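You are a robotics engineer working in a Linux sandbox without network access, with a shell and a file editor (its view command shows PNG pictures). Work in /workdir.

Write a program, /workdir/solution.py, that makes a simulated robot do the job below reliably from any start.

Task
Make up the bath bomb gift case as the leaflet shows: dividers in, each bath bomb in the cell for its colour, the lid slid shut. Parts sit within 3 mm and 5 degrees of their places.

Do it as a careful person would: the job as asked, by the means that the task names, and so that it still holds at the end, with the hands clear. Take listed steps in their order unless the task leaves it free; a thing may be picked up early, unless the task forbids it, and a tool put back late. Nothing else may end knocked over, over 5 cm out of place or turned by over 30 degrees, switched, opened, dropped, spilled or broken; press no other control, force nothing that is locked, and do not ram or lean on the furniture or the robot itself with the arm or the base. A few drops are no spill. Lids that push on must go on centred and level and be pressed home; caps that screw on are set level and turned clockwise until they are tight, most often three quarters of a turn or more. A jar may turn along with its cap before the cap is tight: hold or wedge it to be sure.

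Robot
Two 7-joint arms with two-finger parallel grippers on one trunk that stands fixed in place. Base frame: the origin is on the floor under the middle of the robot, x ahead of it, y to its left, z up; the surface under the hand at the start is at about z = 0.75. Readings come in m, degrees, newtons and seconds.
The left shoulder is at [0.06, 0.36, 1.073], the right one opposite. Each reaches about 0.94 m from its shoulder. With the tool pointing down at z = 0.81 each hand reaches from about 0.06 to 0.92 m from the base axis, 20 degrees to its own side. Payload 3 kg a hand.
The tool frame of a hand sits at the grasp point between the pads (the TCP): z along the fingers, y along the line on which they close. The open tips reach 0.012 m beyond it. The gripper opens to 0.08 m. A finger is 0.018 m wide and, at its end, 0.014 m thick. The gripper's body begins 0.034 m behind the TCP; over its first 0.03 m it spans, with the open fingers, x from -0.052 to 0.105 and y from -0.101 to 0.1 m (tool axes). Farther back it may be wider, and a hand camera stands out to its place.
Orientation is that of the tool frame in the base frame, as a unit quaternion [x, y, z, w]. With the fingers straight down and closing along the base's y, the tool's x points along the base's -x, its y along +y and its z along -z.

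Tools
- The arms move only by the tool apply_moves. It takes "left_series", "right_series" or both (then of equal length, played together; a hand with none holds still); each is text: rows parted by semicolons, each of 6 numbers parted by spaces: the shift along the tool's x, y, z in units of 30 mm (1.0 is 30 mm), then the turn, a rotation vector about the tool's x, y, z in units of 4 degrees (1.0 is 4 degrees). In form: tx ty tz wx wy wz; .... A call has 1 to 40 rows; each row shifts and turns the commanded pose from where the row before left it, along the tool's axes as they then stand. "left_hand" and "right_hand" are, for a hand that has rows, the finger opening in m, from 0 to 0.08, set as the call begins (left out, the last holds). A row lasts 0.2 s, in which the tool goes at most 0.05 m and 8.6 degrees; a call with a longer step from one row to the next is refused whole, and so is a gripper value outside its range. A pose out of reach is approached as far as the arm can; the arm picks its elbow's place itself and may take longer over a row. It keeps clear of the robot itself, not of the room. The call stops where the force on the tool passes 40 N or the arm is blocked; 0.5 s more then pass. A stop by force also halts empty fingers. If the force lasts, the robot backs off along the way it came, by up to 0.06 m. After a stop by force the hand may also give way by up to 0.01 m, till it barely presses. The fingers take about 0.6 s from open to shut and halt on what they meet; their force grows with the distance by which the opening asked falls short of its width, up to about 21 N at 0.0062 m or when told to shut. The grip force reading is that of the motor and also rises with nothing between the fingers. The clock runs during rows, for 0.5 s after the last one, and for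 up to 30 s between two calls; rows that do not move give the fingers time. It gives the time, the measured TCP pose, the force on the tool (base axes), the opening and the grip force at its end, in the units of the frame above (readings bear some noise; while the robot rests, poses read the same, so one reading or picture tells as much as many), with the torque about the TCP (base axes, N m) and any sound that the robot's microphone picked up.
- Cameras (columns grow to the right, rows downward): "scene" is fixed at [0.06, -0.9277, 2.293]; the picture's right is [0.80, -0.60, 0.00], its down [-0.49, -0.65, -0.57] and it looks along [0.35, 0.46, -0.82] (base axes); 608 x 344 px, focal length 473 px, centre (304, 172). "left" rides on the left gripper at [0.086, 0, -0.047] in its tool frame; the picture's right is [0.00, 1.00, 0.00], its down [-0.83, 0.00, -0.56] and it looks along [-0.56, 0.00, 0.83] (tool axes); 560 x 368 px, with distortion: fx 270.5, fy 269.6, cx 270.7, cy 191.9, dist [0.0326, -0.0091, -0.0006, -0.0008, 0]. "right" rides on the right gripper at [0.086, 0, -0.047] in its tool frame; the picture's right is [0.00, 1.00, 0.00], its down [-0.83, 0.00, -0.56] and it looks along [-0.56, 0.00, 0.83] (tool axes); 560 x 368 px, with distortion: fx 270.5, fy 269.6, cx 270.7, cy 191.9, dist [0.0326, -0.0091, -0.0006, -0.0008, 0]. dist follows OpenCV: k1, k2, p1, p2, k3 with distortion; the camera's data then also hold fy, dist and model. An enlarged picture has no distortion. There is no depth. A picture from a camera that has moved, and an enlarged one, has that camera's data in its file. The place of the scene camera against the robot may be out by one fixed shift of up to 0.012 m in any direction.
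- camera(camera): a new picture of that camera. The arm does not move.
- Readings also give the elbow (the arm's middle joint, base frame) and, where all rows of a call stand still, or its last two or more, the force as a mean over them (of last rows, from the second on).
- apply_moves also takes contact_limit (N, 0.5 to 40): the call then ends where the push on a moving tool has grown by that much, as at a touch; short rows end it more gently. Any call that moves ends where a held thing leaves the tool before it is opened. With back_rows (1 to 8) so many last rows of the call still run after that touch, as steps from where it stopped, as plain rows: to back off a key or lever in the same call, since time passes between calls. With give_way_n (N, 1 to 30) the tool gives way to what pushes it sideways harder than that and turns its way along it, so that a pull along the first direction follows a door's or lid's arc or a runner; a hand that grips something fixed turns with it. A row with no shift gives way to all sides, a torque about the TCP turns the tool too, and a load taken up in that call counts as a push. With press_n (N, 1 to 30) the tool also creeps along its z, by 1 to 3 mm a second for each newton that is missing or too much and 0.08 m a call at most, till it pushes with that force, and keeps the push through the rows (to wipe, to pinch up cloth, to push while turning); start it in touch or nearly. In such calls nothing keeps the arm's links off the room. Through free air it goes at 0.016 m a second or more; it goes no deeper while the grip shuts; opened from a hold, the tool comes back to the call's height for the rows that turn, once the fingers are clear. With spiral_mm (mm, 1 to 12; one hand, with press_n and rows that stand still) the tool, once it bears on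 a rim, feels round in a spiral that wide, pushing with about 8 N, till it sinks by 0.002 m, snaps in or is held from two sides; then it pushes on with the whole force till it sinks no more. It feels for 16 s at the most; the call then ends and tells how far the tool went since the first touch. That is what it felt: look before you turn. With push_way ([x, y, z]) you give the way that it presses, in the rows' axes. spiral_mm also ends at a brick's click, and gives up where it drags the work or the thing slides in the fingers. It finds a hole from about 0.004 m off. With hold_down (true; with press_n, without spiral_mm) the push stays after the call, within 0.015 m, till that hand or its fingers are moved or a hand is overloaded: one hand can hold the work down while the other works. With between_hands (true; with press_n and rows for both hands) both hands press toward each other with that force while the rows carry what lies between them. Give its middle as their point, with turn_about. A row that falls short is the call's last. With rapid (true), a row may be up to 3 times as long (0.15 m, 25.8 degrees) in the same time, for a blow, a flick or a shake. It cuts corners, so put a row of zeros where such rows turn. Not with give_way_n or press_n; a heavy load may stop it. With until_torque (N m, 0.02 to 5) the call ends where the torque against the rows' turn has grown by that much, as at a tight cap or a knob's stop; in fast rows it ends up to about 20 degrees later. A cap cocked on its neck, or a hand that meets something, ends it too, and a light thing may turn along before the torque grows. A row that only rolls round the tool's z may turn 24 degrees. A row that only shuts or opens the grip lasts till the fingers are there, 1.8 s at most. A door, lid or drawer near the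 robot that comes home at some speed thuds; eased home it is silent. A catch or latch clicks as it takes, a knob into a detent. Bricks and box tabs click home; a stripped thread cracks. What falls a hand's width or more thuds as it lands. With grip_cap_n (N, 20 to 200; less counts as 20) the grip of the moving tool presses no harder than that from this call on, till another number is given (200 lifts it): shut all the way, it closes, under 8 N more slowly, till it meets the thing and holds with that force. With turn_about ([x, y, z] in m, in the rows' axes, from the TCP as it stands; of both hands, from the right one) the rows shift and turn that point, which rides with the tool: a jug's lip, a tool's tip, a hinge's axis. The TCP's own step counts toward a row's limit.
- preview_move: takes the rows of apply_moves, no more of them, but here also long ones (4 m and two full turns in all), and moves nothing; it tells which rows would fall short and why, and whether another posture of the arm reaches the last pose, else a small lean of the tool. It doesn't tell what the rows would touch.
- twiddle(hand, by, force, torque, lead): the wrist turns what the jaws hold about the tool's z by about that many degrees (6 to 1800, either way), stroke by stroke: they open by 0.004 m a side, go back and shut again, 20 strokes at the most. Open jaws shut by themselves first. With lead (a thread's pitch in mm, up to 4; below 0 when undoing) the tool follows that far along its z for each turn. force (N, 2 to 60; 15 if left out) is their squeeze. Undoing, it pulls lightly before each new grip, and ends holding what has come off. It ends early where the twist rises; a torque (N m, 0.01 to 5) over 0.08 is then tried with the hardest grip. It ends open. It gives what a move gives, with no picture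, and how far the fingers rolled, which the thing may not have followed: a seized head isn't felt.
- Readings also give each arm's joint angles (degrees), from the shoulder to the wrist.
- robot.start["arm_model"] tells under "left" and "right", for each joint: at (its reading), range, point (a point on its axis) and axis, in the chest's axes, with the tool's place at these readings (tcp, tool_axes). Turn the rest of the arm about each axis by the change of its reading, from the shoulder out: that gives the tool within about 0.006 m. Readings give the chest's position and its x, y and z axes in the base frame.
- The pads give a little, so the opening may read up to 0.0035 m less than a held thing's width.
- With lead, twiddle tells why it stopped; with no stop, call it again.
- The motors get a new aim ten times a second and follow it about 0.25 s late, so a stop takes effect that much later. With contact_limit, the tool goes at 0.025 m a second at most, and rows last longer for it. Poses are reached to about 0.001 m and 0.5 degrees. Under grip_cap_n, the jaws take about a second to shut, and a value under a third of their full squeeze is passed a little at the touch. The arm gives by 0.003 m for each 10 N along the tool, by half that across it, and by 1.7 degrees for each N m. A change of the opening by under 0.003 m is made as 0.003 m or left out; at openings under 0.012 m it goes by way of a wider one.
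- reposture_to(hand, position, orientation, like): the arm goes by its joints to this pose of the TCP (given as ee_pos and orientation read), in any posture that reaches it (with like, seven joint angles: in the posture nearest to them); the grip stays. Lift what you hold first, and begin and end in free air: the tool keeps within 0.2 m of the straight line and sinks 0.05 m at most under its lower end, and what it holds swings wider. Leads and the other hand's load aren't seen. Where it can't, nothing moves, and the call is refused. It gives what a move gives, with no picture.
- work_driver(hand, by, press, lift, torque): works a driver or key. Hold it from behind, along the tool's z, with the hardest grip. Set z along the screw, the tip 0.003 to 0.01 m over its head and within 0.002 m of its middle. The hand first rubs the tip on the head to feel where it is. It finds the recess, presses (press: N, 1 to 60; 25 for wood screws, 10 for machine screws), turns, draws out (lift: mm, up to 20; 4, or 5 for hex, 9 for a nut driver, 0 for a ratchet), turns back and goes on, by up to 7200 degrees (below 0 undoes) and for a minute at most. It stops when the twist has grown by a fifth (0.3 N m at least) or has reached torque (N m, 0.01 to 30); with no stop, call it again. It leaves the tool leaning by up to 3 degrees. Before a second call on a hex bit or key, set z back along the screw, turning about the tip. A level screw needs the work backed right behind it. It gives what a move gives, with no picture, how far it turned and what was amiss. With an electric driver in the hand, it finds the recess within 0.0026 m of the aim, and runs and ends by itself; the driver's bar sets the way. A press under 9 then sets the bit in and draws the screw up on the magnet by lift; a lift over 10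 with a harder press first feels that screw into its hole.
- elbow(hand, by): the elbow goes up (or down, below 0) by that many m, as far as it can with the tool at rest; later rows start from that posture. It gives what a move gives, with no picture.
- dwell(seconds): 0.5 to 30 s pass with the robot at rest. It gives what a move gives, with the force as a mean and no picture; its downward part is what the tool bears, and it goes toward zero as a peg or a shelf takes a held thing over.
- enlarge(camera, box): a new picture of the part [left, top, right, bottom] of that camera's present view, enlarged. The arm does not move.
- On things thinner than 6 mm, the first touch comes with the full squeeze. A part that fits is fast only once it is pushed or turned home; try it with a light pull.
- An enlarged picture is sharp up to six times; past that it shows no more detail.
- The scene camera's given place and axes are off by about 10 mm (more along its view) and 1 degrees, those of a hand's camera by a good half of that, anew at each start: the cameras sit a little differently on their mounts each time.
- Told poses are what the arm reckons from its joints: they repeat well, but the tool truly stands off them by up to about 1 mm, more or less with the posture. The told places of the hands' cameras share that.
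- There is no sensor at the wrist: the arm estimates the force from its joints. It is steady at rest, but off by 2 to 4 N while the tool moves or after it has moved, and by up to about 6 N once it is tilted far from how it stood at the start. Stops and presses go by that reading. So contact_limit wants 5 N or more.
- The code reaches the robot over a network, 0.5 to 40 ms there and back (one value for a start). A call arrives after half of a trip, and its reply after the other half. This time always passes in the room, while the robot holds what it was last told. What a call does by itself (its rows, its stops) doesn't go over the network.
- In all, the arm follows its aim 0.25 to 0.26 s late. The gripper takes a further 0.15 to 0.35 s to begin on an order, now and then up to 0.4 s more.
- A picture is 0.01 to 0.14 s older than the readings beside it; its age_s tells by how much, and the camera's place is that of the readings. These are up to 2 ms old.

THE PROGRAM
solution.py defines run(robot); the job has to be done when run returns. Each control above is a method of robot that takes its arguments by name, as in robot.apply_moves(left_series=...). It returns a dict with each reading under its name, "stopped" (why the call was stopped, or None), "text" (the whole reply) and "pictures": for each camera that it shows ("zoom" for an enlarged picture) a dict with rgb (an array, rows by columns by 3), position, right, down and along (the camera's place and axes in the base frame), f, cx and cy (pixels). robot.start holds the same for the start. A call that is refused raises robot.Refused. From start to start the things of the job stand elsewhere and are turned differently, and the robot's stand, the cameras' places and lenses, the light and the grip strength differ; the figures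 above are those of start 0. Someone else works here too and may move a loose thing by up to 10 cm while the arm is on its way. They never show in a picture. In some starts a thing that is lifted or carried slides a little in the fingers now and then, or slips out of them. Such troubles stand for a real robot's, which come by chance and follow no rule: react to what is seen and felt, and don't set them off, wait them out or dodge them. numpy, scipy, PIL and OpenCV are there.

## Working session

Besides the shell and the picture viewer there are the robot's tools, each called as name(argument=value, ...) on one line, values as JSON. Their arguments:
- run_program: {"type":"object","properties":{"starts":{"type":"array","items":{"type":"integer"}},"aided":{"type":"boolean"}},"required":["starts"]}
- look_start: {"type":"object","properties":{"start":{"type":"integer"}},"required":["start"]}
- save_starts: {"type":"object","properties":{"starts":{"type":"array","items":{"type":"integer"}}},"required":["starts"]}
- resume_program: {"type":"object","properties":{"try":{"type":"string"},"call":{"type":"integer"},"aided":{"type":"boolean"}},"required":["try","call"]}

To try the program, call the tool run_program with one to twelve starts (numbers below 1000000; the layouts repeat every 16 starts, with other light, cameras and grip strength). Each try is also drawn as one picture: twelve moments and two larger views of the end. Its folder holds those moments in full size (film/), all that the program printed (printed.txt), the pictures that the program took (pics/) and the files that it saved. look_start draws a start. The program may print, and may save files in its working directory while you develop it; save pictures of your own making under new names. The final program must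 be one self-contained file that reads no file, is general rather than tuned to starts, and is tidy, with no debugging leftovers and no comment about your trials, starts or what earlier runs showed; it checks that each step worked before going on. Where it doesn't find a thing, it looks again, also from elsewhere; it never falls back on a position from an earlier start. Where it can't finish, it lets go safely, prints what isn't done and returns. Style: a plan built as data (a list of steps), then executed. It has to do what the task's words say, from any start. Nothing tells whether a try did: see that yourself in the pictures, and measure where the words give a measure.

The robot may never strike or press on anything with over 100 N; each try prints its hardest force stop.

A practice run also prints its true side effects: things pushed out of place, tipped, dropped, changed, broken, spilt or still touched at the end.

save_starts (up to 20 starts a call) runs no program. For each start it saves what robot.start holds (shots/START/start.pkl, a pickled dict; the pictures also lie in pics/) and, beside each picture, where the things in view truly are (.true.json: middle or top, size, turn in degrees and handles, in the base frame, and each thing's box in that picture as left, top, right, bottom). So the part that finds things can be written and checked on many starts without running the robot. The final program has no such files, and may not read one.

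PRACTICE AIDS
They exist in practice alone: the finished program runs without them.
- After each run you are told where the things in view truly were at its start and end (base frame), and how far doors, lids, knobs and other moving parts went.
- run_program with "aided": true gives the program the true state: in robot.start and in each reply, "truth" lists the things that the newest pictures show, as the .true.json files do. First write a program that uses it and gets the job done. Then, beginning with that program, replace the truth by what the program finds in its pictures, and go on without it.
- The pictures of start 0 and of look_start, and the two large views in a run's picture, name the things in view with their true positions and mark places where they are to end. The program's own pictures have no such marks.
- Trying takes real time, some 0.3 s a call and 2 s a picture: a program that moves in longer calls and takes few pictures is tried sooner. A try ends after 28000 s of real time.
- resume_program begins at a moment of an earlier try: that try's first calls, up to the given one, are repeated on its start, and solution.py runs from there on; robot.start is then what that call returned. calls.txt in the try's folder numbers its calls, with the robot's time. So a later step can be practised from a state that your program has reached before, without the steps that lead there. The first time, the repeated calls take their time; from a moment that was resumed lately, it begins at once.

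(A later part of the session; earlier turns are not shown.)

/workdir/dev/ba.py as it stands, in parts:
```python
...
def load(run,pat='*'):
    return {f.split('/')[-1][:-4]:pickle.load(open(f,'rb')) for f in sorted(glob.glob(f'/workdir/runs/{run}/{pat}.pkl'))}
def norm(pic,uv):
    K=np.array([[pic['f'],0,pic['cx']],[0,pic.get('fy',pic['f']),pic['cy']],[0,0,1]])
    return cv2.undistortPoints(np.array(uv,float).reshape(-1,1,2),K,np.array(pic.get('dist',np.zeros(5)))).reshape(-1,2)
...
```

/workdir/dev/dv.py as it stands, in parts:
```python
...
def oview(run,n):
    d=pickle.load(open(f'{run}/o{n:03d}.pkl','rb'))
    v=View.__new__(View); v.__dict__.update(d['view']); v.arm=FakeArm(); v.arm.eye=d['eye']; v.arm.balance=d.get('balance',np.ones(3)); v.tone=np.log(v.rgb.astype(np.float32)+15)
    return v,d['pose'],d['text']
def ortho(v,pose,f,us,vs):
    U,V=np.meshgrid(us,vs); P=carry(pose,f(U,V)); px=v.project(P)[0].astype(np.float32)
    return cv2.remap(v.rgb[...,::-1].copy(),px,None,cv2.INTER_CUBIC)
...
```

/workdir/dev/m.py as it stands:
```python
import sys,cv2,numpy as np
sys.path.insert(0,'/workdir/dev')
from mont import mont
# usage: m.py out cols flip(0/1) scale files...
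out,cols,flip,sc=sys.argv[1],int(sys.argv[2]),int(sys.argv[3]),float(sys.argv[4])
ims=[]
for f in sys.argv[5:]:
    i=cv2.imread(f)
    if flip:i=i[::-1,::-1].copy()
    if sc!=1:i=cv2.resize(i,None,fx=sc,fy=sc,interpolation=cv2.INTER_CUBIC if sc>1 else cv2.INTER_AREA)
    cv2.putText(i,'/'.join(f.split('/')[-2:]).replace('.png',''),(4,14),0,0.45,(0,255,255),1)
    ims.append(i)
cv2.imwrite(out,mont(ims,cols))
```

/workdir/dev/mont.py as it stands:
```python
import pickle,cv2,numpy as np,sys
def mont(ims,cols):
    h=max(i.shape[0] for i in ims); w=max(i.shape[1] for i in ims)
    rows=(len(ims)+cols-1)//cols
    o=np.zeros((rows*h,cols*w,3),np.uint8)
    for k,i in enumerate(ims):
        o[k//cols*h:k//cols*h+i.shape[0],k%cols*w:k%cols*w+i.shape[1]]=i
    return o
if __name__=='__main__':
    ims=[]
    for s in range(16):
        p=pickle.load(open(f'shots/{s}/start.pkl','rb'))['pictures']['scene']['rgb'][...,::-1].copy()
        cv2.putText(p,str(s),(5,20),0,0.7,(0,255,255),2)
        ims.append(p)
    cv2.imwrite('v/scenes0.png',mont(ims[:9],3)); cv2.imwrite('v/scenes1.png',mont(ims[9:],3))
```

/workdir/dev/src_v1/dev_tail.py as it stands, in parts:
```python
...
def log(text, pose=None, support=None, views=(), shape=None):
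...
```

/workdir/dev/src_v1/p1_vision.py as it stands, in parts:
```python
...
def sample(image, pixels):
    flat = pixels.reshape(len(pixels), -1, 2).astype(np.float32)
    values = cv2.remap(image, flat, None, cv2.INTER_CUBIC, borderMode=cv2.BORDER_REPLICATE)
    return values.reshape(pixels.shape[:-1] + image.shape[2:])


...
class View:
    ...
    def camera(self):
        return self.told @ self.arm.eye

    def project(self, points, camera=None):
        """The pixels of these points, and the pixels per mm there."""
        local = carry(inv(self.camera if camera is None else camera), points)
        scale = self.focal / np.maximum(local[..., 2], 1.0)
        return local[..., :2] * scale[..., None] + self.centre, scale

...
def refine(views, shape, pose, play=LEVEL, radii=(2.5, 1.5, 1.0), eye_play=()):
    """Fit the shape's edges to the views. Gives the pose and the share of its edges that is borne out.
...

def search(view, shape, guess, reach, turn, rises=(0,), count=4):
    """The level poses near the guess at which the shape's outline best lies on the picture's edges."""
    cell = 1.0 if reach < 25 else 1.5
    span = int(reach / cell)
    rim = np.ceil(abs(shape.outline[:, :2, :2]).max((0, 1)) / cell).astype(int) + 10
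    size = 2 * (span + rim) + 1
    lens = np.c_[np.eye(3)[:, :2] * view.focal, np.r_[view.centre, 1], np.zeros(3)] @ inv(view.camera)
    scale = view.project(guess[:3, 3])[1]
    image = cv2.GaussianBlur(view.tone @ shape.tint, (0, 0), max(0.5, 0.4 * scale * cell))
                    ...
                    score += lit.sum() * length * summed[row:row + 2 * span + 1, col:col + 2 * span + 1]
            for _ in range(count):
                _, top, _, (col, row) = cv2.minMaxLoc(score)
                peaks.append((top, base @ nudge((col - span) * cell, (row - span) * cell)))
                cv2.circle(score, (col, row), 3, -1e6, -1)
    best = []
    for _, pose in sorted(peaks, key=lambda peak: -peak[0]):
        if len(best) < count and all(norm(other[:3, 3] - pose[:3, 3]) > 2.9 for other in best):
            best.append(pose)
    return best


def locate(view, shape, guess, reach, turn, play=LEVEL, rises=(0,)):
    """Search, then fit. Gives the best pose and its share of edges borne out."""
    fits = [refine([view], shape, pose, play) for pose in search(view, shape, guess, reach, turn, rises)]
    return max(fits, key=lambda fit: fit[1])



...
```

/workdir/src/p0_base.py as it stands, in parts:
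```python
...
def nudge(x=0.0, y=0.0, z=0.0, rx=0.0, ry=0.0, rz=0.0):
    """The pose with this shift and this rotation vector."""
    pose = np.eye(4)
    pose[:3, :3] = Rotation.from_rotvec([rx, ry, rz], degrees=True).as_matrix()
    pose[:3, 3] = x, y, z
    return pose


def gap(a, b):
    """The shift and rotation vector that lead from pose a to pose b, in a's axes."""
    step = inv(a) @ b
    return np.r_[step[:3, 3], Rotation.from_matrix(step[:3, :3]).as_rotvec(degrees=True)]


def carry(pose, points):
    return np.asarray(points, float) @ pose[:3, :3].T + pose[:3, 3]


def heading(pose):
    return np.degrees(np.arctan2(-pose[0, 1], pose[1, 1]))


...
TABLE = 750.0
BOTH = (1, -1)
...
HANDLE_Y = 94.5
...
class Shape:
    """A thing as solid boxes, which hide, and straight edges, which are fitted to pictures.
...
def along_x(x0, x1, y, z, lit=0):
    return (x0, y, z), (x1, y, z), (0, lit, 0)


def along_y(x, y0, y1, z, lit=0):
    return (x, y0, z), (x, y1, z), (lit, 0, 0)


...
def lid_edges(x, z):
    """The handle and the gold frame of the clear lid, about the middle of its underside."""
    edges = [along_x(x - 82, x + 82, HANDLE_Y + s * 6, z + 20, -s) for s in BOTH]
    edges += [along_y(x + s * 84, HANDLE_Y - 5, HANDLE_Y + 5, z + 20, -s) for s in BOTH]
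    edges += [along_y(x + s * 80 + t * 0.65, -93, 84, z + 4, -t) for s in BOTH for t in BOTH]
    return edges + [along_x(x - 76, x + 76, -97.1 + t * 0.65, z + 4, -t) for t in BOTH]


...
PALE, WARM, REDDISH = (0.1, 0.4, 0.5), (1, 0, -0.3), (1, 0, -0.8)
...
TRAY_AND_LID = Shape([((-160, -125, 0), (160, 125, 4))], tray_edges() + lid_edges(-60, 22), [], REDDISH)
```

View /workdir/v/a.png

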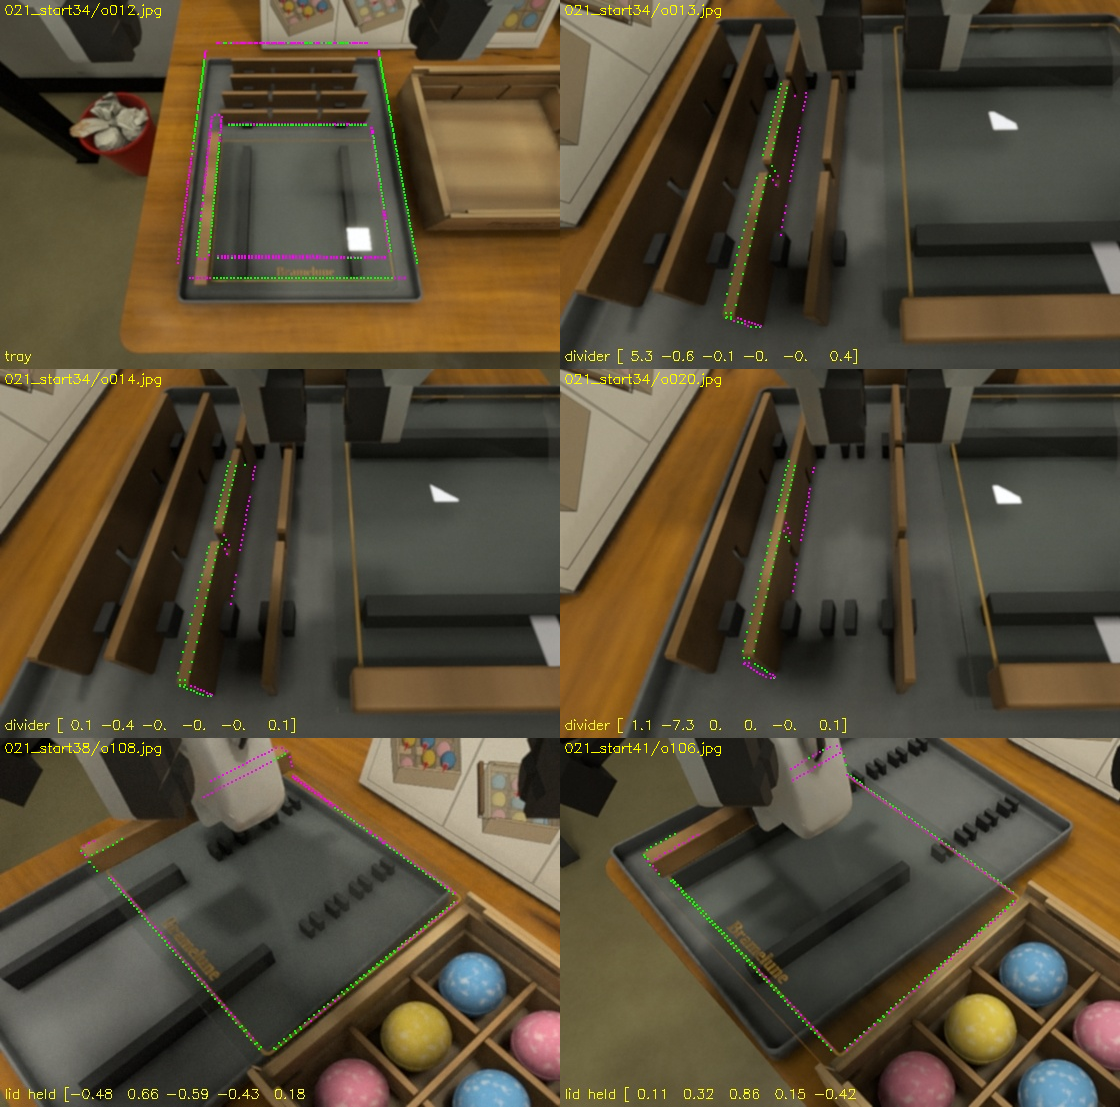

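```bash
cd /workdir && ls runs/021_start32 | grep -v '^o[0-9]' ; ls shots | tr '\n' ' '; ls shots/0; cat dev/dv.py | head -70; head -c 600 runs/021_start32/printed.txt
```

```text
cal.pkl
calls.txt
film
film.png
log.txt
pics
printed.txt
solution.py
0 1 10 1010 11 12 13 14 15 16 18 2 24 26 3 4 42 5 500003 6 7 8 9 pics
start.pkl
import sys,glob,pickle,time,json
sys.path.insert(0,'/workdir/dev')
from mont import mont
for f in ('p0_base','p1_vision'): exec(open(f'/workdir/src/{f}.py').read())
np.set_printoptions(suppress=True,linewidth=200,precision=2)
class FakeArm:
    def __init__(s,opening=80): s.eye=np.eye(4); s.opening=opening; s.mount=nudge(86, 0, -47.5) @ nudge(ry=-34.2) @ nudge(rz=90)
RUNS=sorted(glob.glob('/workdir/runs/01[01]_start*'),key=lambda r:int(r.split('start')[1]))
def getview(run,name,arm): return View(pickle.load(open(f'{run}/{name}.pkl','rb'))['pic'],arm)
def truth(run,name):
    T=[t for t in pickle.load(open(run+'/truth.pkl','rb')).values() if name in t['name']]
    return sorted(T,key=lambda t:t['centre'][0])
def tpose(t,z): return nudge(t['centre'][0]*1e3,t['centre'][1]*1e3,z,rz=t['yaw']+90)
def overlay(view,items,label='',S=1):
    im=cv2.resize(view.rgb[...,::-1].copy(),None,fx=S,fy=S,interpolation=cv2.INTER_CUBIC)
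    for shape,pose in items:
        w,hit,n,sc,ok=view.edges(shape,pose,1.0)
        u=view.project(carry(pose,shape.points[w]))[0]
        good=(ok>0.5)&(norm(u-hit,axis=1)<np.maximum(0.6*sc,0.8))
        for p,g in zip(np.round((u+.5)*S-.5).astype(int),good):
            im[max(p[1],0):p[1]+1+(int(S>1)),max(p[0],0):p[0]+1+(int(S>1))]=(0,255,0) if g else (255,0,255)
    im=im[::-1,::-1].copy(); cv2.putText(im,label,(4,14),0,0.45,(0,255,255),1); return im
def oview(run,n):
    d=pickle.load(open(f'{run}/o{n:03d}.pkl','rb'))
    v=View.__new__(View); v.__dict__.update(d['view']); v.arm=FakeArm(); v.arm.eye=d['eye']; v.arm.balance=d.get('balance',np.ones(3)); v.tone=np.log(v.rgb.astype(np.float32)+15)
    return v,d['pose'],d['text']
def ortho(v,pose,f,us,vs):
    U,V=np.meshgrid(us,vs); P=carry(pose,f(U,V)); px=v.project(P)[0].astype(np.float32)
    return cv2.remap(v.rgb[...,::-1].copy(),px,None,cv2.INTER_CUBIC)
def pview(run,name,eye=None,balance=(1,1,1),opening=80):
    d=json.load(open(f'{run}/pics/{name}.json')); d['rgb']=cv2.imread(f'{run}/pics/{name}.png')[...,::-1].copy()
    a=FakeArm(opening); a.balance=np.array(balance,float)
    if eye is not None: a.eye=eye
    return View(d,a)
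put a blue bomb in cell (-1, -1): the bomb is not in its cell
```

```bash
cd /workdir && python3 dev/m.py v/a.png 4 0 0.5 $(for r in runs/021_start*; do n=$(grep -m1 '^tray' $r/log.txt | grep -o '#[0-9]*' | tr -d '#'); echo $r/o$n.jpg; done); grep -m1 -h '^tray' runs/021_start*/log.txt
```

```text
tray [684.15 167.29 750.  ] yaw 0.02 sup 0.53  #012
tray [631.53 362.29 749.99] yaw -2.88 sup 0.55  #012
tray [707.55 265.55 750.01] yaw -0.29 sup 0.51  #012
tray [680.66 327.25 750.  ] yaw 8.97 sup 0.51  #012
tray [692.99 402.44 750.  ] yaw -1.94 sup 0.47  #012
tray [688.48 330.29 749.99] yaw 1.35 sup 0.58  #012
tray [593.34 212.36 749.99] yaw 0.68 sup 0.54  #010
tray [682.93 350.9  750.  ] yaw 2.95 sup 0.51  #012
tray [733.37 261.4  750.  ] yaw 0.76 sup 0.61  #012
tray [734.18 352.52 750.  ] yaw -2.60 sup 0.56  #012
tray [585.12 365.43 750.01] yaw -0.24 sup 0.54  #010
tray [685.85 315.21 750.  ] yaw -0.31 sup 0.54  #012
```

View /workdir/v/a.png

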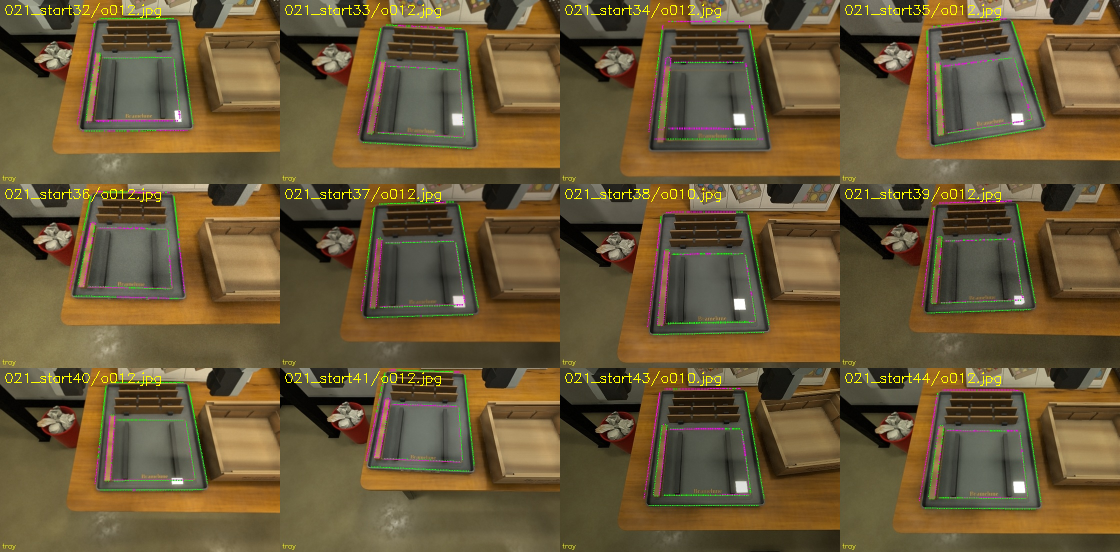

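```bash
cd /workdir && cat > dev/t_tray.py <<'E'
exec(open('/workdir/dev/dv.py').read())
import re
data=[]
for r in sorted(glob.glob('/workdir/runs/0[12]*_start*')):
    try: L=open(r+'/log.txt').read().split('\n')
    except: continue
    left=4
    for i,l in enumerate(L):
        if l.startswith('===== fit the'): left={'far':4,'near':3,'right':2,'left':1}[l.split()[3]]
        m=re.match(r'tray .*#(\d+)',l)
        if m:
            try:
                v,p,t=oview(r,int(m.group(1))); data.append((r,int(m.group(1)),v,p,left))
            except Exception as e: pass
print(len(data))
if __name__=='__main__':
    r,n,v,p,left=[d for d in data if d[0].endswith('021_start34')][0]
    for c in search(v,TRAY_AND_LID,p,130,20):
        q,s=refine([v],TRAY_AND_LID,c,(30, 30, 0.05, 0.05, 0.05, 10)); print(c[:3,3],q[:3,3],heading(q),s)
    # ortho views at rim height
    ims=[]
    for r,n,v,p,left in [d for d in data if '021_start3' in d[0] and d[4]==4][:8:2]:
        ims.append(ortho(v,p,lambda U,V:np.dstack([V,U,0*U+22]),np.arange(150,-150,-1.0),np.arange(190,-190,-1.0)))
        for x in (-160,160): ims[-1][190-x,::6]=(0,255,0)
        for y in (-125,125): ims[-1][::6,150-y]=(0,255,0)
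    cv2.imwrite('/workdir/v/a.png',np.hstack(ims))
E
python3 dev/t_tray.py; python3 - <<'E'
import json
for t in json.load(open('/workdir/shots/0/pics/000_scene.true.json')) if False else []: print(t)
E
ls shots/pics | head -3; python3 -c "
import json,glob
f=sorted(glob.glob('/workdir/shots/**/*scene*.true.json',recursive=True))[0]
d=json.load(open(f)); print(f)
for t in (d if isinstance(d,list) else d.get('things',d)):
    if 'tray' in str(t) or 'lid' in str(t): print(t)
"
```

```text
39
[685.05 265.67 750.01] [684.87 265.67 750.01] -0.23273340939975706 0.50168395
[679.05 265.7  750.01] [681.02 265.63 750.02] -0.373065197212717 0.4976343
[673.05 265.73 750.01] [672.23 265.67 750.02] -0.394364066536737 0.4279317
[683.59 262.25 750.01] [683.98 263.45 750.  ] 0.9388895332148826 0.37002984
/workdir/shots/0/pics/000_scene.true.json
{'name': 'sliding lid', 'centre': [0.625, 0.168, 0.782], 'size': [0.201, 0.178, 0.02], 'yaw': -90.0, 'tilt': 0, 'foot_top_z': [0.772, 0.792], 'box': [224, 125, 285, 173]}
{'name': 'white kit tray', 'centre': [0.65, -0.349, 0.759], 'size': [0.215, 0.215, 0.018], 'yaw': -90.0, 'tilt': 0, 'foot_top_z': [0.75, 0.768], 'box': [300, 198, 380, 272]}ls: cannot access 'shots/pics': No such file or directory
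```

View /workdir/v/a.png

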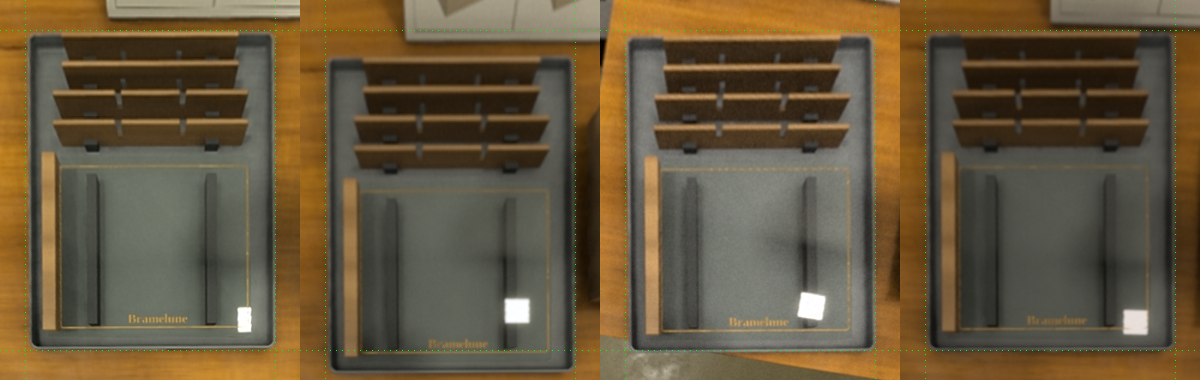

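```bash
cd /workdir && cat > dev/t_tray2.py <<'E'
__name__='x'
exec(open('/workdir/dev/t_tray.py').read())
D=[d for d in data if d[4]==4 and not d[0].endswith('021_start34')]
PL=(30, 30, 0.05, 0.05, 0.05, 10)
hold=[(56,94.3),(84,94.3),(112,85.3),(140,85.3)]
def div(left): return [along_y(x+s*2,3-h,h-3,36,-s) for x,h in hold[4-left:] for s in BOTH]
def hand(dx=0): return lid_edges(-60+dx,22)[:4]
sh=Shape([((-160,-125,0),(160,125,4))],div(4)+hand(),[],REDDISH)
# pose from dividers + handle, then the offsets of the rim
rows=[]
for r,n,v,p,left in D:
    q,s=refine([v],sh,p,PL)
    im=v.tone@np.array(REDDISH,np.float32)
    out=[]
    for f,rng in ((lambda t,u:(t,u),(150,168)),(lambda t,u:(-t,u),(150,168)),(lambda t,u:(u,t),(115,133)),(lambda t,u:(u,-t),(115,133))):
        ts=np.arange(*rng,0.25); P=np.array([[(*f(t,u),18) for u in np.r_[-110:-95:2,96:111:2]] for t in ts])
        prof=sample(im,v.project(carry(q,P))[0]).mean(1); g=np.gradient(cv2.GaussianBlur(prof[:,None],(0,0),2)[:,0]); out.append(ts[g.argmax()])
    print(r[-11:],gap(p,q)[[0,1,5]],'%.2f'%s,out,carry(inv(q),v.camera[:3,3]).round())
E
python3 dev/t_tray2.py
```

```text
39
012_start20 [0.49 1.1  0.46] 0.40 [np.float64(160.75), np.float64(162.25), np.float64(123.0), np.float64(127.25)] [-241.  -21.  361.]
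013_start22 [-2.4  -0.81 -0.14] 0.52 [np.float64(166.5), np.float64(158.0), np.float64(126.75), np.float64(125.75)] [-154.   17.  369.]
014_start20 [0.24 1.   0.48] 0.41 [np.float64(160.5), np.float64(162.25), np.float64(123.0), np.float64(127.25)] [-237.  -19.  360.]
016_start16 [-2.59  2.24  0.23] 0.69 [np.float64(164.75), np.float64(158.5), np.float64(123.25), np.float64(128.5)] [-197.  -12.  358.]
016_start17 [0.91 1.07 0.23] 0.47 [np.float64(160.25), np.float64(161.5), np.float64(123.25), np.float64(127.5)] [-162.  -14.  368.]
016_start18 [-0.15 -0.22  0.02] 0.51 [np.float64(160.5), np.float64(160.25), np.float64(123.5), np.float64(126.5)] [-155.   15.  353.]
016_start20 [-0.3   0.39  0.19] 0.50 [np.float64(159.75), np.float64(161.5), np.float64(123.0), np.float64(126.75)] [-239.  -21.  359.]
016_start21 [-3.18  0.88  0.2 ] 0.77 [np.float64(164.5), np.float64(157.5), np.float64(123.25), np.float64(127.5)] [-192.    4.  362.]
016_start22 [0.44 0.32 0.17] 0.50 [np.float64(160.5), np.float64(160.75), np.float64(123.25), np.float64(127.0)] [-159.   15.  364.]
016_start26 [2.94 0.03 0.07] 0.76 [np.float64(156.0), np.float64(166.75), np.float64(123.25), np.float64(126.25)] [-287.   14.  361.]
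016_start27 [-0.49 -0.01  0.09] 0.54 [np.float64(159.75), np.float64(160.25), np.float64(123.25), np.float64(126.5)] [-187.   12.  359.]
017_start20 [-3.44  0.73  0.29] 0.87 [np.float64(163.5), np.float64(157.75), np.float64(123.0), np.float64(127.0)] [-229.  -21.  360.]
018_start20 [-3.29  0.95  0.35] 0.86 [np.float64(165.25), np.float64(158.0), np.float64(123.0), np.float64(127.25)] [-232.  -21.  360.]
019_start22 [1.59 1.43 0.15] 0.52 [np.float64(160.25), np.float64(162.0), np.float64(123.5), np.float64(128.0)] [-162.   14.  366.]
020_start26 [-0.02  0.72  0.2 ] 0.38 [np.float64(156.25), np.float64(165.75), np.float64(123.5), np.float64(127.25)] [-283.   13.  361.]
020_start27 [0.19 0.23 0.12] 0.54 [np.float64(159.5), np.float64(161.0), np.float64(123.25), np.float64(127.0)] [-190.   14.  360.]
021_start32 [-2.42  0.87  0.27] 0.70 [np.float64(165.75), np.float64(156.5), np.float64(123.0), np.float64(127.25)] [-192.  -17.  366.]
021_start33 [0.43 1.89 0.16] 0.39 [np.float64(162.5), np.float64(160.75), np.float64(123.25), np.float64(128.25)] [-168.   -4.  367.]
021_start35 [0.09 0.82 0.24] 0.47 [np.float64(161.75), np.float64(160.5), np.float64(123.5), np.float64(127.25)] [-182.   27.  359.]
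021_start35 [-0.56  0.87  0.43] 0.65 [np.float64(160.5), np.float64(161.5), np.float64(123.75), np.float64(127.25)] [-166.   35.  358.]
021_start36 [0.61 1.74 0.82] 0.48 [np.float64(159.5), np.float64(164.0), np.float64(123.0), np.float64(128.5)] [-236.  -26.  353.]
021_start37 [0.63 1.82 0.12] 0.45 [np.float64(161.75), np.float64(161.25), np.float64(123.75), np.float64(128.25)] [-192.    1.  357.]
021_start38 [0.86 1.4  0.24] 0.48 [np.float64(160.75), np.float64(161.5), np.float64(123.25), np.float64(128.25)] [-158.   18.  355.]
021_start39 [0.59 0.62 0.24] 0.54 [np.float64(160.0), np.float64(161.25), np.float64(123.25), np.float64(127.0)] [-203.    2.  366.]
021_start40 [1.13 1.65 0.12] 0.42 [np.float64(161.5), np.float64(162.25), np.float64(123.75), np.float64(129.0)] [-213.   31.  366.]
021_start40 [1.69 1.89 0.11] 0.57 [np.float64(160.0), np.float64(162.25), np.float64(123.75), np.float64(128.5)] [-170.    7.  367.]
021_start40 [1.95 1.97 0.11] 0.57 [np.float64(160.75), np.float64(162.5), np.float64(123.75), np.float64(128.75)] [-168.    7.  367.]
021_start40 [1.93 1.84 0.17] 0.57 [np.float64(160.5), np.float64(162.5), np.float64(123.75), np.float64(128.5)] [-168.    7.  366.]
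021_start40 [1.68 1.93 0.08] 0.54 [np.float64(161.5), np.float64(162.0), np.float64(123.75), np.float64(128.75)] [-169.    8.  366.]
021_start41 [0.12 1.65 0.1 ] 0.43 [np.float64(160.0), np.float64(164.25), np.float64(123.25), np.float64(128.0)] [-258.  -12.  354.]
021_start43 [0.24 0.48 0.22] 0.53 [np.float64(160.25), np.float64(161.0), np.float64(123.25), np.float64(127.25)] [-184.    6.  362.]
021_start44 [0.9  0.81 0.29] 0.52 [np.float64(160.25), np.float64(161.75), np.float64(123.25), np.float64(127.5)] [-176.    0.  349.]
```

```bash
cd /workdir && cat > dev/t_tray2.py <<'E'
__name__='x'
exec(open('/workdir/dev/t_tray.py').read())
PL=(30, 30, 0.05, 0.05, 0.05, 10)
hold=[(56,94.3),(84,94.3),(112,85.3),(140,85.3)]
def div(left): return [along_y(x+2,3-h,h-3,36,-1) for x,h in hold[4-left:]]
def rim(h=18): return [along_y(s*160.5,-112,112,h,s) for s in BOTH]+[along_x(-147,147,s*125,h,s) for s in BOTH]
def hand(): return [along_x(-142,22,HANDLE_Y+s*6,42,-s) for s in BOTH]
B=[((-160,-125,0),(160,125,4))]
R=Shape(B,rim(),[],REDDISH)
import types
src=open('/workdir/src/p1_vision.py').read()
exec(src[src.index('def search'):src.index('def locate')].replace('best.append(pose)','best.append(pose); SC.append(_)'))
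for r,n,v,p,left in data:
    L=open(r+'/log.txt').read(); L=L[L.index('#%03d'%n):]
    m=re.search(r'\ndivider \[(.*?)\].*sup (\S+)',L); off=np.array(m.group(1).split(),float) if m else np.zeros(6)
    ref=p@nudge(*off[:2])
    out=[]
    for sh in (R,Shape(B,rim()+div(left)+hand(),[],REDDISH)):
        SC=[]
        g=nudge(*(p[:2,3]+(31,-22)),TABLE)
        c=search(v,sh,g,130,20,count=12)
        second=max([s for s,q in zip(SC,c) if norm(q[:3,3]-c[0][:3,3])>14]+[0])
        q,s=refine([v],R,c[0],PL)
        out.append('%s sup %.2f sc %4.0f/%4.0f'%(gap(ref,q)[[0,1]].round(1),s,SC[0],second))
    print(r[-11:],left,m and m.group(2),*out,sep=' | ')
E
python3 dev/t_tray2.py
```

```text
39
012_start20 | 4 | 0.99 | [-753.4 -395.7] sup 0.91 sc  452/ 337 | [-749.7 -395.6] sup 0.81 sc  707/ 544
013_start22 | 4 | 0.99 | [-647.8 -210.5] sup 0.71 sc  448/ 334 | [-647.8 -210.5] sup 0.72 sc  608/ 493
014_start20 | 4 | 0.88 | [-5.6 -1.7] sup 0.92 sc  449/ 336 | [-2.2 -1.5] sup 0.87 sc  685/ 545
016_start16 | 4 | 0.89 | [0.6 0.8] sup 0.64 sc  439/ 337 | [3.1 0.8] sup 0.84 sc  619/ 515
016_start17 | 4 | 0.82 | [0.6 0.1] sup 0.90 sc  458/ 324 | [0.6 0.1] sup 0.90 sc  575/ 436
016_start18 | 4 | 0.91 | [2.3 1.7] sup 0.89 sc  491/ 348 | [-1.2  1.7] sup 0.81 sc  669/ 565
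016_start20 | 4 | 0.88 | [-2.7 -1.3] sup 0.84 sc  440/ 336 | [-2.7 -1.3] sup 0.84 sc  687/ 529
016_start21 | 4 | 0.82 | [ 1.2 -1. ] sup 0.90 sc  466/ 339 | [ 3.1 -1.8] sup 0.86 sc  639/ 540
016_start22 | 4 | 0.86 | [0.5 0.5] sup 0.96 sc  460/ 340 | [-2.6  0.9] sup 0.66 sc  586/ 528
016_start26 | 4 | 0.89 | [-5.   0.1] sup 0.92 sc  461/ 330 | [-5.5  0.1] sup 0.90 sc  688/ 547
016_start27 | 4 | 0.84 | [-1.1  0.5] sup 0.89 sc  481/ 336 | [2.8 0.5] sup 0.77 sc  646/ 532
017_start20 | 4 | 0.87 | [-6.1 -0.1] sup 0.93 sc  440/ 343 | [-3.  -0.1] sup 0.77 sc  707/ 571
018_start20 | 4 | 0.91 | [-2.4 -1.1] sup 0.80 sc  453/ 341 | [-2.4 -1.1] sup 0.80 sc  733/ 579
019_start22 | 4 | 0.89 | [0.5 0.4] sup 0.72 sc  450/ 331 | [-2.6  0.3] sup 0.53 sc  606/ 497
020_start26 | 4 | 0.90 | [-3.9 -0. ] sup 0.84 sc  416/ 339 | [-3.9 -0. ] sup 0.84 sc  624/ 552
020_start27 | 4 | 0.86 | [0.4 0.5] sup 0.98 sc  482/ 331 | [2.9 0.5] sup 0.79 sc  645/ 492
020_start27 | 3 | 0.84 | [0.7 1.6] sup 0.97 sc  490/ 336 | [-3.2  1.6] sup 0.75 sc  586/ 482
021_start32 | 4 | 0.90 | [0.6 0.2] sup 0.97 sc  475/ 339 | [3.1 0.3] sup 0.78 sc  613/ 499
021_start33 | 4 | 0.86 | [ 0.8 -1.4] sup 0.67 sc  449/ 312 | [ 0.8 -1.4] sup 0.67 sc  554/ 413
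021_start33 | 1 | 0.84 | [ 0.1 -1.4] sup 0.68 sc  454/ 315 | [ 0.1 -1.4] sup 0.68 sc  484/ 391
021_start34 | 4 | 0.78 | [-27.4  -1.2] sup 0.72 sc  440/ 322 | [-27.4  -1.2] sup 0.72 sc  591/ 424
021_start34 | 2 | 0.26 | [-3.8  4. ] sup 0.63 sc  464/ 313 | [-4.  4.] sup 0.66 sc  536/ 393
021_start34 | 2 | 0.19 | [-3.6  0.2] sup 0.65 sc  454/ 315 | [-6.9  0.1] sup 0.54 sc  458/ 402
021_start34 | 2 | 0.22 | [-3.5 -3.8] sup 0.66 sc  455/ 314 | [-7.3 -3.8] sup 0.62 sc  461/ 400
021_start34 | 2 | 0.26 | [-3.9 -2.2] sup 0.62 sc  455/ 313 | [-3.9 -2.2] sup 0.61 sc  459/ 395
021_start35 | 4 | 0.82 | [ 1.1 -0. ] sup 0.75 sc  452/ 320 | [3.7 0.1] sup 0.64 sc  575/ 444
021_start35 | 4 | 0.80 | [ 1.6 -1.7] sup 0.74 sc  448/ 319 | [ 1.6 -1.7] sup 0.74 sc  578/ 437
021_start36 | 4 | 0.92 | [-1.8  2.3] sup 0.64 sc  427/ 325 | [-1.8  2.3] sup 0.64 sc  590/ 478
021_start37 | 4 | 0.83 | [1.3 0.5] sup 0.53 sc  409/ 310 | [4.1 0.8] sup 0.70 sc  516/ 432
021_start38 | 4 | 0.87 | [ 1.  -2.3] sup 0.82 sc  474/ 345 | [-2.  -1.2] sup 0.57 sc  678/ 521
021_start39 | 4 | 0.80 | [0.1 0.9] sup 0.95 sc  468/ 338 | [2.6 0.9] sup 0.75 sc  628/ 520
021_start40 | 4 | 0.92 | [ 1.  -0.8] sup 0.62 sc  382/ 300 | [3.9 1.9] sup 0.75 sc  573/ 464
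021_start40 | 4 | 0.93 | [0.5 2. ] sup 0.73 sc  450/ 299 | [-3.1  2. ] sup 0.54 sc  568/ 418
021_start40 | 4 | 0.94 | [0.5 0.4] sup 0.75 sc  446/ 301 | [0.4 2.9] sup 0.72 sc  564/ 403
021_start40 | 4 | 0.91 | [0.1 1.2] sup 0.71 sc  452/ 301 | [-3.3  1.2] sup 0.51 sc  562/ 420
021_start40 | 4 | 0.91 | [0.7 1.2] sup 0.74 sc  446/ 301 | [1.  1.4] sup 0.70 sc  565/ 398
021_start41 | 4 | 0.89 | [-2.5 -1.6] sup 0.64 sc  446/ 327 | [-2.4 -0.1] sup 0.65 sc  657/ 501
021_start43 | 4 | 0.84 | [ 1. -1.] sup 0.99 sc  488/ 346 | [ 3.4 -0.9] sup 0.77 sc  638/ 511
021_start44 | 4 | 0.83 | [ 1.6 -0.8] sup 0.96 sc  474/ 341 | [ 3.9 -0.5] sup 0.70 sc  596/ 488
```

```bash
cd /workdir && grep -h '^bombs' runs/021_start32/log.txt | cut -c1-330 | head -3; python3 - <<'E'
import json,glob
for s in (0,16):
    T={}
    for f in sorted(glob.glob(f'/workdir/shots/{s}/pics/*scene*.true.json')):
        d=json.load(open(f))
        print(s,[(t['name'][:6],[round(c*1e3) for c in t['centre']],t['yaw']) for t in (d if isinstance(d,list) else d.get('things',d)) if 'bomb' in t['name']])
E
grep -h '^bomb ' runs/021_start32/log.txt | cut -c1-60; head -5 runs/021_start32/calls.txt | cut -c1-200; ls runs/021_start32/film; grep -l "bomb missing" runs/*/log.txt
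```

```text
bombs [('p', [583.0, -350.0, 784.0]), ('p', [649.0, -415.0, 782.0]), ('p', [584.0, -284.0, 782.0]), ('b', [651.0, -283.0, 779.0]), ('b', [718.0, -282.0, 777.0]), ('b', [717.0, -415.0, 779.0]), ('y', [582.0, -415.0, 787.0]), ('y', [650.0, -349.0, 781.0]), ('y', [688.0, -520.0, 773.0])]    #040
bombs [('y', [581.0, -412.0, 787.0]), ('y', [648.0, -347.0, 781.0]), ('y', [689.0, -520.0, 773.0])]    #076
0 [('pink b', [585, -283, 780], -90.0), ('pink b', [584, -349, 780], -90.0), ('yellow', [584, -415, 780], -90.0), ('blue b', [651, -283, 780], -90.0), ('yellow', [650, -349, 780], -90.0), ('pink b', [650, -415, 780], -90.0), ('blue b', [717, -283, 780], -90.0), ('blue b', [716, -415, 780], 153.0), ('yellow', [689, -520, 772], 134.0)]
16 [('pink b', [585, -283, 780], -90.0), ('pink b', [584, -349, 780], -90.0), ('yellow', [584, -415, 780], -90.0), ('blue b', [651, -283, 780], -90.0), ('yellow', [650, -349, 780], -90.0), ('pink b', [650, -415, 780], -90.0), ('blue b', [717, -283, 780], -90.0), ('blue b', [716, -415, 780], 153.0), ('yellow', [689, -520, 772], 134.0)]
bomb [ 583.59 -282.68  780.86] yaw -0.00 sup 0.99  #041
bomb [ 582.99 -347.37  780.83] yaw -0.00 sup 0.99  #046
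bomb [ 648.3  -412.92  780.68] yaw -0.00 sup 0.96  #051
bomb [ 648.94 -280.2   780.61] yaw -0.00 sup 0.99  #056
bomb [ 714.74 -281.14  780.36] yaw -0.00 sup 0.98  #061
bomb [ 713.57 -413.24  780.98] yaw -0.00 sup 0.98  #066
bomb [ 648.32 -346.43  780.72] yaw -0.00 sup 0.99  #077
bomb [ 581.72 -411.8   780.6 ] yaw -0.00 sup 0.99  #082
bomb [ 688.03 -520.21  773.47] yaw -0.00 sup 0.95  #087
1 1.7 s apply_moves
2 3.2 s apply_moves
3 3.2 s enlarge
4 6.7 s apply_moves
5 6.7 s enlarge
00_0s.png
01_25s.png
02_54s.png
03_76s.png
04_101s.png
05_131s.png
06_167s.png
07_212s.png
08_267s.png
09_333s.png
10_414s.png
11_461s.png
```

```bash
cd /workdir && grep -H '^not in cell' runs/021*/log.txt | sed 's/  */ /g'; python3 dev/m.py v/a.png 3 0 0.7 $(grep -H '^not in cell' runs/021*/log.txt | sed -E 's/log.txt:.*#([0-9]+)/o\1.jpg/' | head -6); grep -h 'END.*bomb' runs/021*/log.txt | python3 -c "
import sys,re,numpy as np
o=[]
for l in sys.stdin:
    p=np.array(re.search(r'\[(.*)\]',l).group(1).split(),float)
    if abs(p[:2]).max()<90: o.append(p[:2]-np.round(p[:2]/(56.5,62.5))*(56.5,62.5))
o=np.array(o); print(len(o),o.mean(0),o.std(0),np.sort(np.linalg.norm(o,axis=1))[-10:].round(1))"
```

```text
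runs/021_start32/log.txt:not in cell #070
runs/021_start33/log.txt:not in cell #076
runs/021_start36/log.txt:not in cell #070
runs/021_start37/log.txt:not in cell #080
runs/021_start38/log.txt:not in cell #048
runs/021_start38/log.txt:not in cell #074
runs/021_start38/log.txt:not in cell #090
runs/021_start39/log.txt:not in cell #080
runs/021_start41/log.txt:not in cell #070
runs/021_start41/log.txt:not in cell #086
runs/021_start44/log.txt:not in cell #072
runs/021_start44/log.txt:not in cell #088
90 [ 0.26555556 -0.08888889] [0.70034295 0.6295403 ] [1.6 1.6 1.6 1.6 1.6 1.7 1.8 1.8 2.2 2.2]
```

View /workdir/v/a.png

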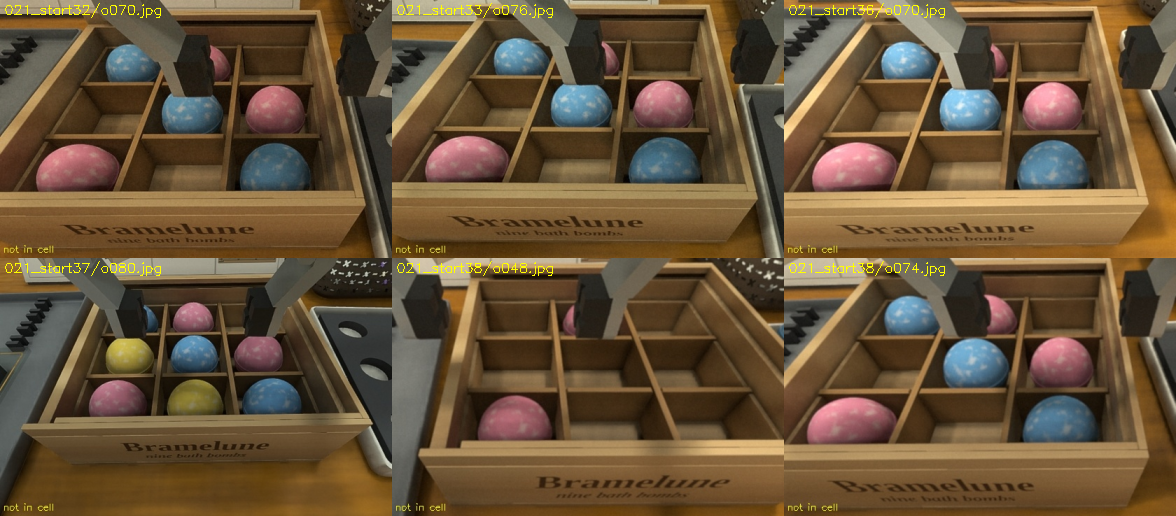

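```bash
cd /workdir && python3 - <<'E'
import glob,re,numpy as np
for r in sorted(glob.glob('runs/01[6-9]_*')+glob.glob('runs/02*_*')):
    L=open(r+'/log.txt').read().split('\n'); step='';ev=[];n=0;bl=0;lifts=0
    for l in L:
        if l.startswith('====='): step=l[6:]
        if l.startswith('held'): n+=1
        m=re.search(r'TRUTH in hand (.*) \[(.*)\] (\S+)',l)
        if m:
            c=np.array(m.group(2).split(','),float); t=float(m.group(3))
            if 'divider' in m.group(1) and (c[2]>7.5 or t>2) and not(c[2]<12.5 and t==0): ev.append(('div%d'%n,step[8:18],c.tolist(),t))
            if 'lid' in m.group(1) and (c[2]>11 or t>3): ev.append(('lid',c.tolist(),t))
        m=re.match(r'in hand \[(.*?)\] \[(.*?)\]',l)
        if m:
            bl+=1
            a,b=(np.array(g.split(),float) for g in m.groups())
            if np.linalg.norm(a-b)>2.5: ev.append(('bomb%d'%bl,(b-a).round(1).tolist()))
    print(r[5:],'div lifts',n,'bombs',bl,ev)
E
sed -n '/slide the lid/,/STUCK/p' runs/021_start36/log.txt | grep 'mv l' | sed 's/  */ /g' | cut -c1-120
```

```text
016_start16 div lifts 0 bombs 0 [('div0', '', [-23.0, -0.0, 11.0], 2.0)]
016_start17 div lifts 0 bombs 0 [('div0', '', [-23.0, -0.0, 16.0], 1.0), ('div0', '', [-20.0, 0.0, 8.0], 2.0), ('div0', '', [-13.0, -0.0, 19.0], 1.0), ('div0', '', [-13.0, 0.0, 19.0], 7.0), ('div0', '', [-13.0, -0.0, 19.0], 0.0)]
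016_start18 div lifts 0 bombs 0 [('div0', '', [-19.0, 0.0, 12.0], 4.0), ('div0', '', [-11.0, 0.0, 11.0], 7.0), ('div0', '', [-11.0, -0.0, 13.0], 0.0)]
016_start20 div lifts 0 bombs 0 [('div0', '', [-19.0, -0.0, 13.0], 0.0), ('div0', '', [-19.0, 0.0, 13.0], 2.0), ('div0', '', [-20.0, -0.0, 13.0], 0.0)]
016_start21 div lifts 0 bombs 0 [('div0', '', [-22.0, -0.0, 8.0], 1.0), ('div0', '', [-20.0, -0.0, 11.0], 2.0)]
016_start22 div lifts 0 bombs 0 [('div0', '', [-24.0, -0.0, 11.0], 3.0), ('div0', '', [-24.0, -0.0, 11.0], 1.0), ('div0', '', [-17.0, 0.0, 15.0], 1.0)]
016_start26 div lifts 0 bombs 0 [('div0', '', [-19.0, -0.0, 12.0], 3.0), ('div0', '', [-23.0, -0.0, 9.0], 2.0), ('div0', '', [-8.0, 0.0, 16.0], 1.0), ('div0', '', [-8.0, 0.0, 16.0], 8.0), ('div0', '', [-8.0, -1.0, 17.0], 0.0)]
016_start27 div lifts 0 bombs 0 [('div0', '', [-20.0, 0.0, 25.0], 8.0), ('div0', '', [-21.0, 0.0, 23.0], 4.0), ('div0', '', [-19.0, 0.0, 10.0], 3.0), ('div0', '', [-14.0, 0.0, 12.0], 3.0)]
017_start20 div lifts 5 bombs 0 []
018_start20 div lifts 5 bombs 2 []
019_start22 div lifts 5 bombs 9 [('div4', 'rt divider', [-13.0, 0.0, 17.0], 4.0), ('div4', 'rt divider', [-13.0, -1.0, 11.0], 1.0)]
020_start26 div lifts 4 bombs 9 []
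020_start27 div lifts 5 bombs 9 [('div1', 'near long ', [-19.0, 1.0, 27.0], 15.0)]
021_start32 div lifts 4 bombs 9 [('div4', 'left short', [-11.0, -0.0, 12.0], 1.0)]
021_start33 div lifts 5 bombs 9 [('div3', 'left short', [-12.0, 0.0, 15.0], 6.0), ('div4', 'left short', [-12.0, -0.0, 16.0], 4.0), ('div4', 'left short', [-13.0, 0.0, 14.0], 1.0)]
021_start34 div lifts 3 bombs 0 []
021_start35 div lifts 5 bombs 9 [('div0', 'far long d', [-20.0, -0.0, 21.0], 9.0)]
021_start36 div lifts 4 bombs 9 []
021_start37 div lifts 4 bombs 9 []
021_start38 div lifts 4 bombs 9 []
021_start39 div lifts 4 bombs 9 [('div4', 'left short', [-12.0, -1.0, 14.0], 1.0)]
021_start40 div lifts 5 bombs 0 [('div0', 'far long d', [-21.0, 0.0, 18.0], 9.0), ('div3', 'far long d', [-18.0, 0.0, 25.0], 19.0)]
021_start41 div lifts 4 bombs 9 []
021_start43 div lifts 4 bombs 9 []
021_start44 div lifts 4 bombs 9 [('bomb9', [0.4, -0.1, 2.7])]
 mv l t=427.0 n=7 [567.3 401. 946.2] yaw 0.1 F [0.8, 0.5, 2.7] open 79.7 0.1 
 mv l t=429.1 n=7 [602.2 498.4 816.3] yaw -0.7 F [2.0, 0.6, 1.8] open 27.8 0.0 
 mv l t=430.9 n=2 [600.9 497.7 789.9] yaw -0.7 F [-0.1, 1.3, 1.1] open 27.8 0.0 
 mv l t=433.0 n=5 [601. 497.6 790. ] yaw -0.7 F [2.5, 1.4, 2.9] open 12.7 30.1 
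 mv l t=434.9 n=7 [600.7 497.5 850.2] yaw -0.8 F [1.5, -0.2, 1.3] open 12.7 30.7 
 mv l t=437.1 n=8 [620.1 403.7 850.8] yaw -0.1 F [-0.7, 2.6, -0.8] open 12.7 30.2 
 mv l t=443.7 n=4 [619. 405.8 834. ] yaw 0.3 F [0.5, 0.1, -0.6] open 12.7 30.0 
 mv l t=446.6 n=5 [618.7 404.5 834.3] yaw 0.2 F [0.9, 0.9, -1.0] open 12.7 30.1 
 mv l t=448.1 n=5 [618.8 404.8 834.6] yaw -0.1 F [-0.5, 0.5, 0.8] open 12.7 30.0 
 mv l t=449.6 n=5 [619.9 404.2 834.6] yaw -0.1 F [0.0, -0.2, 0.7] open 12.7 29.8 
 mv l t=451.4 n=6 [619.3 404.4 822. ] yaw -0.2 F [-1.1, 1.9, 4.5] open 13.0 30.3 
 mv l t=471.2 n=16 [ 501.3 99.8 1120.6] yaw -0.2 F [0.8, 1.1, 0.1] open 79.9 0.0 
 mv l t=475.4 n=12 [565.4 402. 945.2] yaw 0.6 F [-0.9, -0.3, 1.5] open 79.9 0.0 
 mv l t=477.5 n=7 [600.6 497.6 815.2] yaw -0.9 F [0.4, 0.1, 1.8] open 27.6 0.0 
 mv l t=479.3 n=2 [601.1 497.2 790. ] yaw -0.9 F [2.5, 0.0, 1.9] open 27.6 0.0 
 mv l t=481.2 n=5 [601.2 497.3 789.9] yaw -0.9 F [1.3, 1.3, 3.5] open 12.7 30.0 
 mv l t=483.1 n=7 [601.5 497.3 849.8] yaw -0.9 F [0.9, 0.6, -1.9] open 12.7 30.0 
 mv l t=485.2 n=8 [619.9 406.9 849.9] yaw 0.2 F [0.0, 1.1, -0.7] open 12.7 29.7 
 mv l t=491.4 n=3 [618.8 405. 834.2] yaw 0.3 F [0.1, -0.2, -1.7] open 12.7 30.4 
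 mv l t=493.8 n=5 [619.8 404.8 834.8] yaw 0.3 F [0.8, 0.8, -1.9] open 12.7 29.6 
 mv l t=495.5 n=6 [619.2 405.1 821.3] yaw 0.3 F [1.8, 1.1, -0.3] open 12.7 29.6 
 mv l t=502.7 n=2 [618.8 379. 822.8] yaw 0.3 F [0.6, 1.3, -0.6] open 12.7 29.8 
 mv l t=506.3 n=4 [619.1 308.3 823. ] yaw 0.3 F [2.2, 2.4, -0.9] open 12.7 29.8 
 mv l t=511.1 n=4 [619.8 207.8 822. ] yaw 0.3 F [0.3, 4.8, -1.8] open 12.7 30.2 
 mv l t=512.6 n=4 [619.6 206.6 822.4] yaw 0.3 F [-0.4, 0.5, 1.5] open 24.7 0.0 
 mv l t=513.9 n=4 [619.5 206.7 862.6] yaw 0.3 F [1.2, 0.8, -1.5] open 24.7 0.1 
 mv l t=515.6 n=6 [588.8 112.1 978.2] yaw -0.1 F [-0.7, 1.1, 2.8] open 79.7 0.0 
 mv l t=519.0 n=12 [ 448.5 429.4 1079.8] yaw 0.2 F [1.1, 2.4, 1.7] open 79.7 0.0 
```

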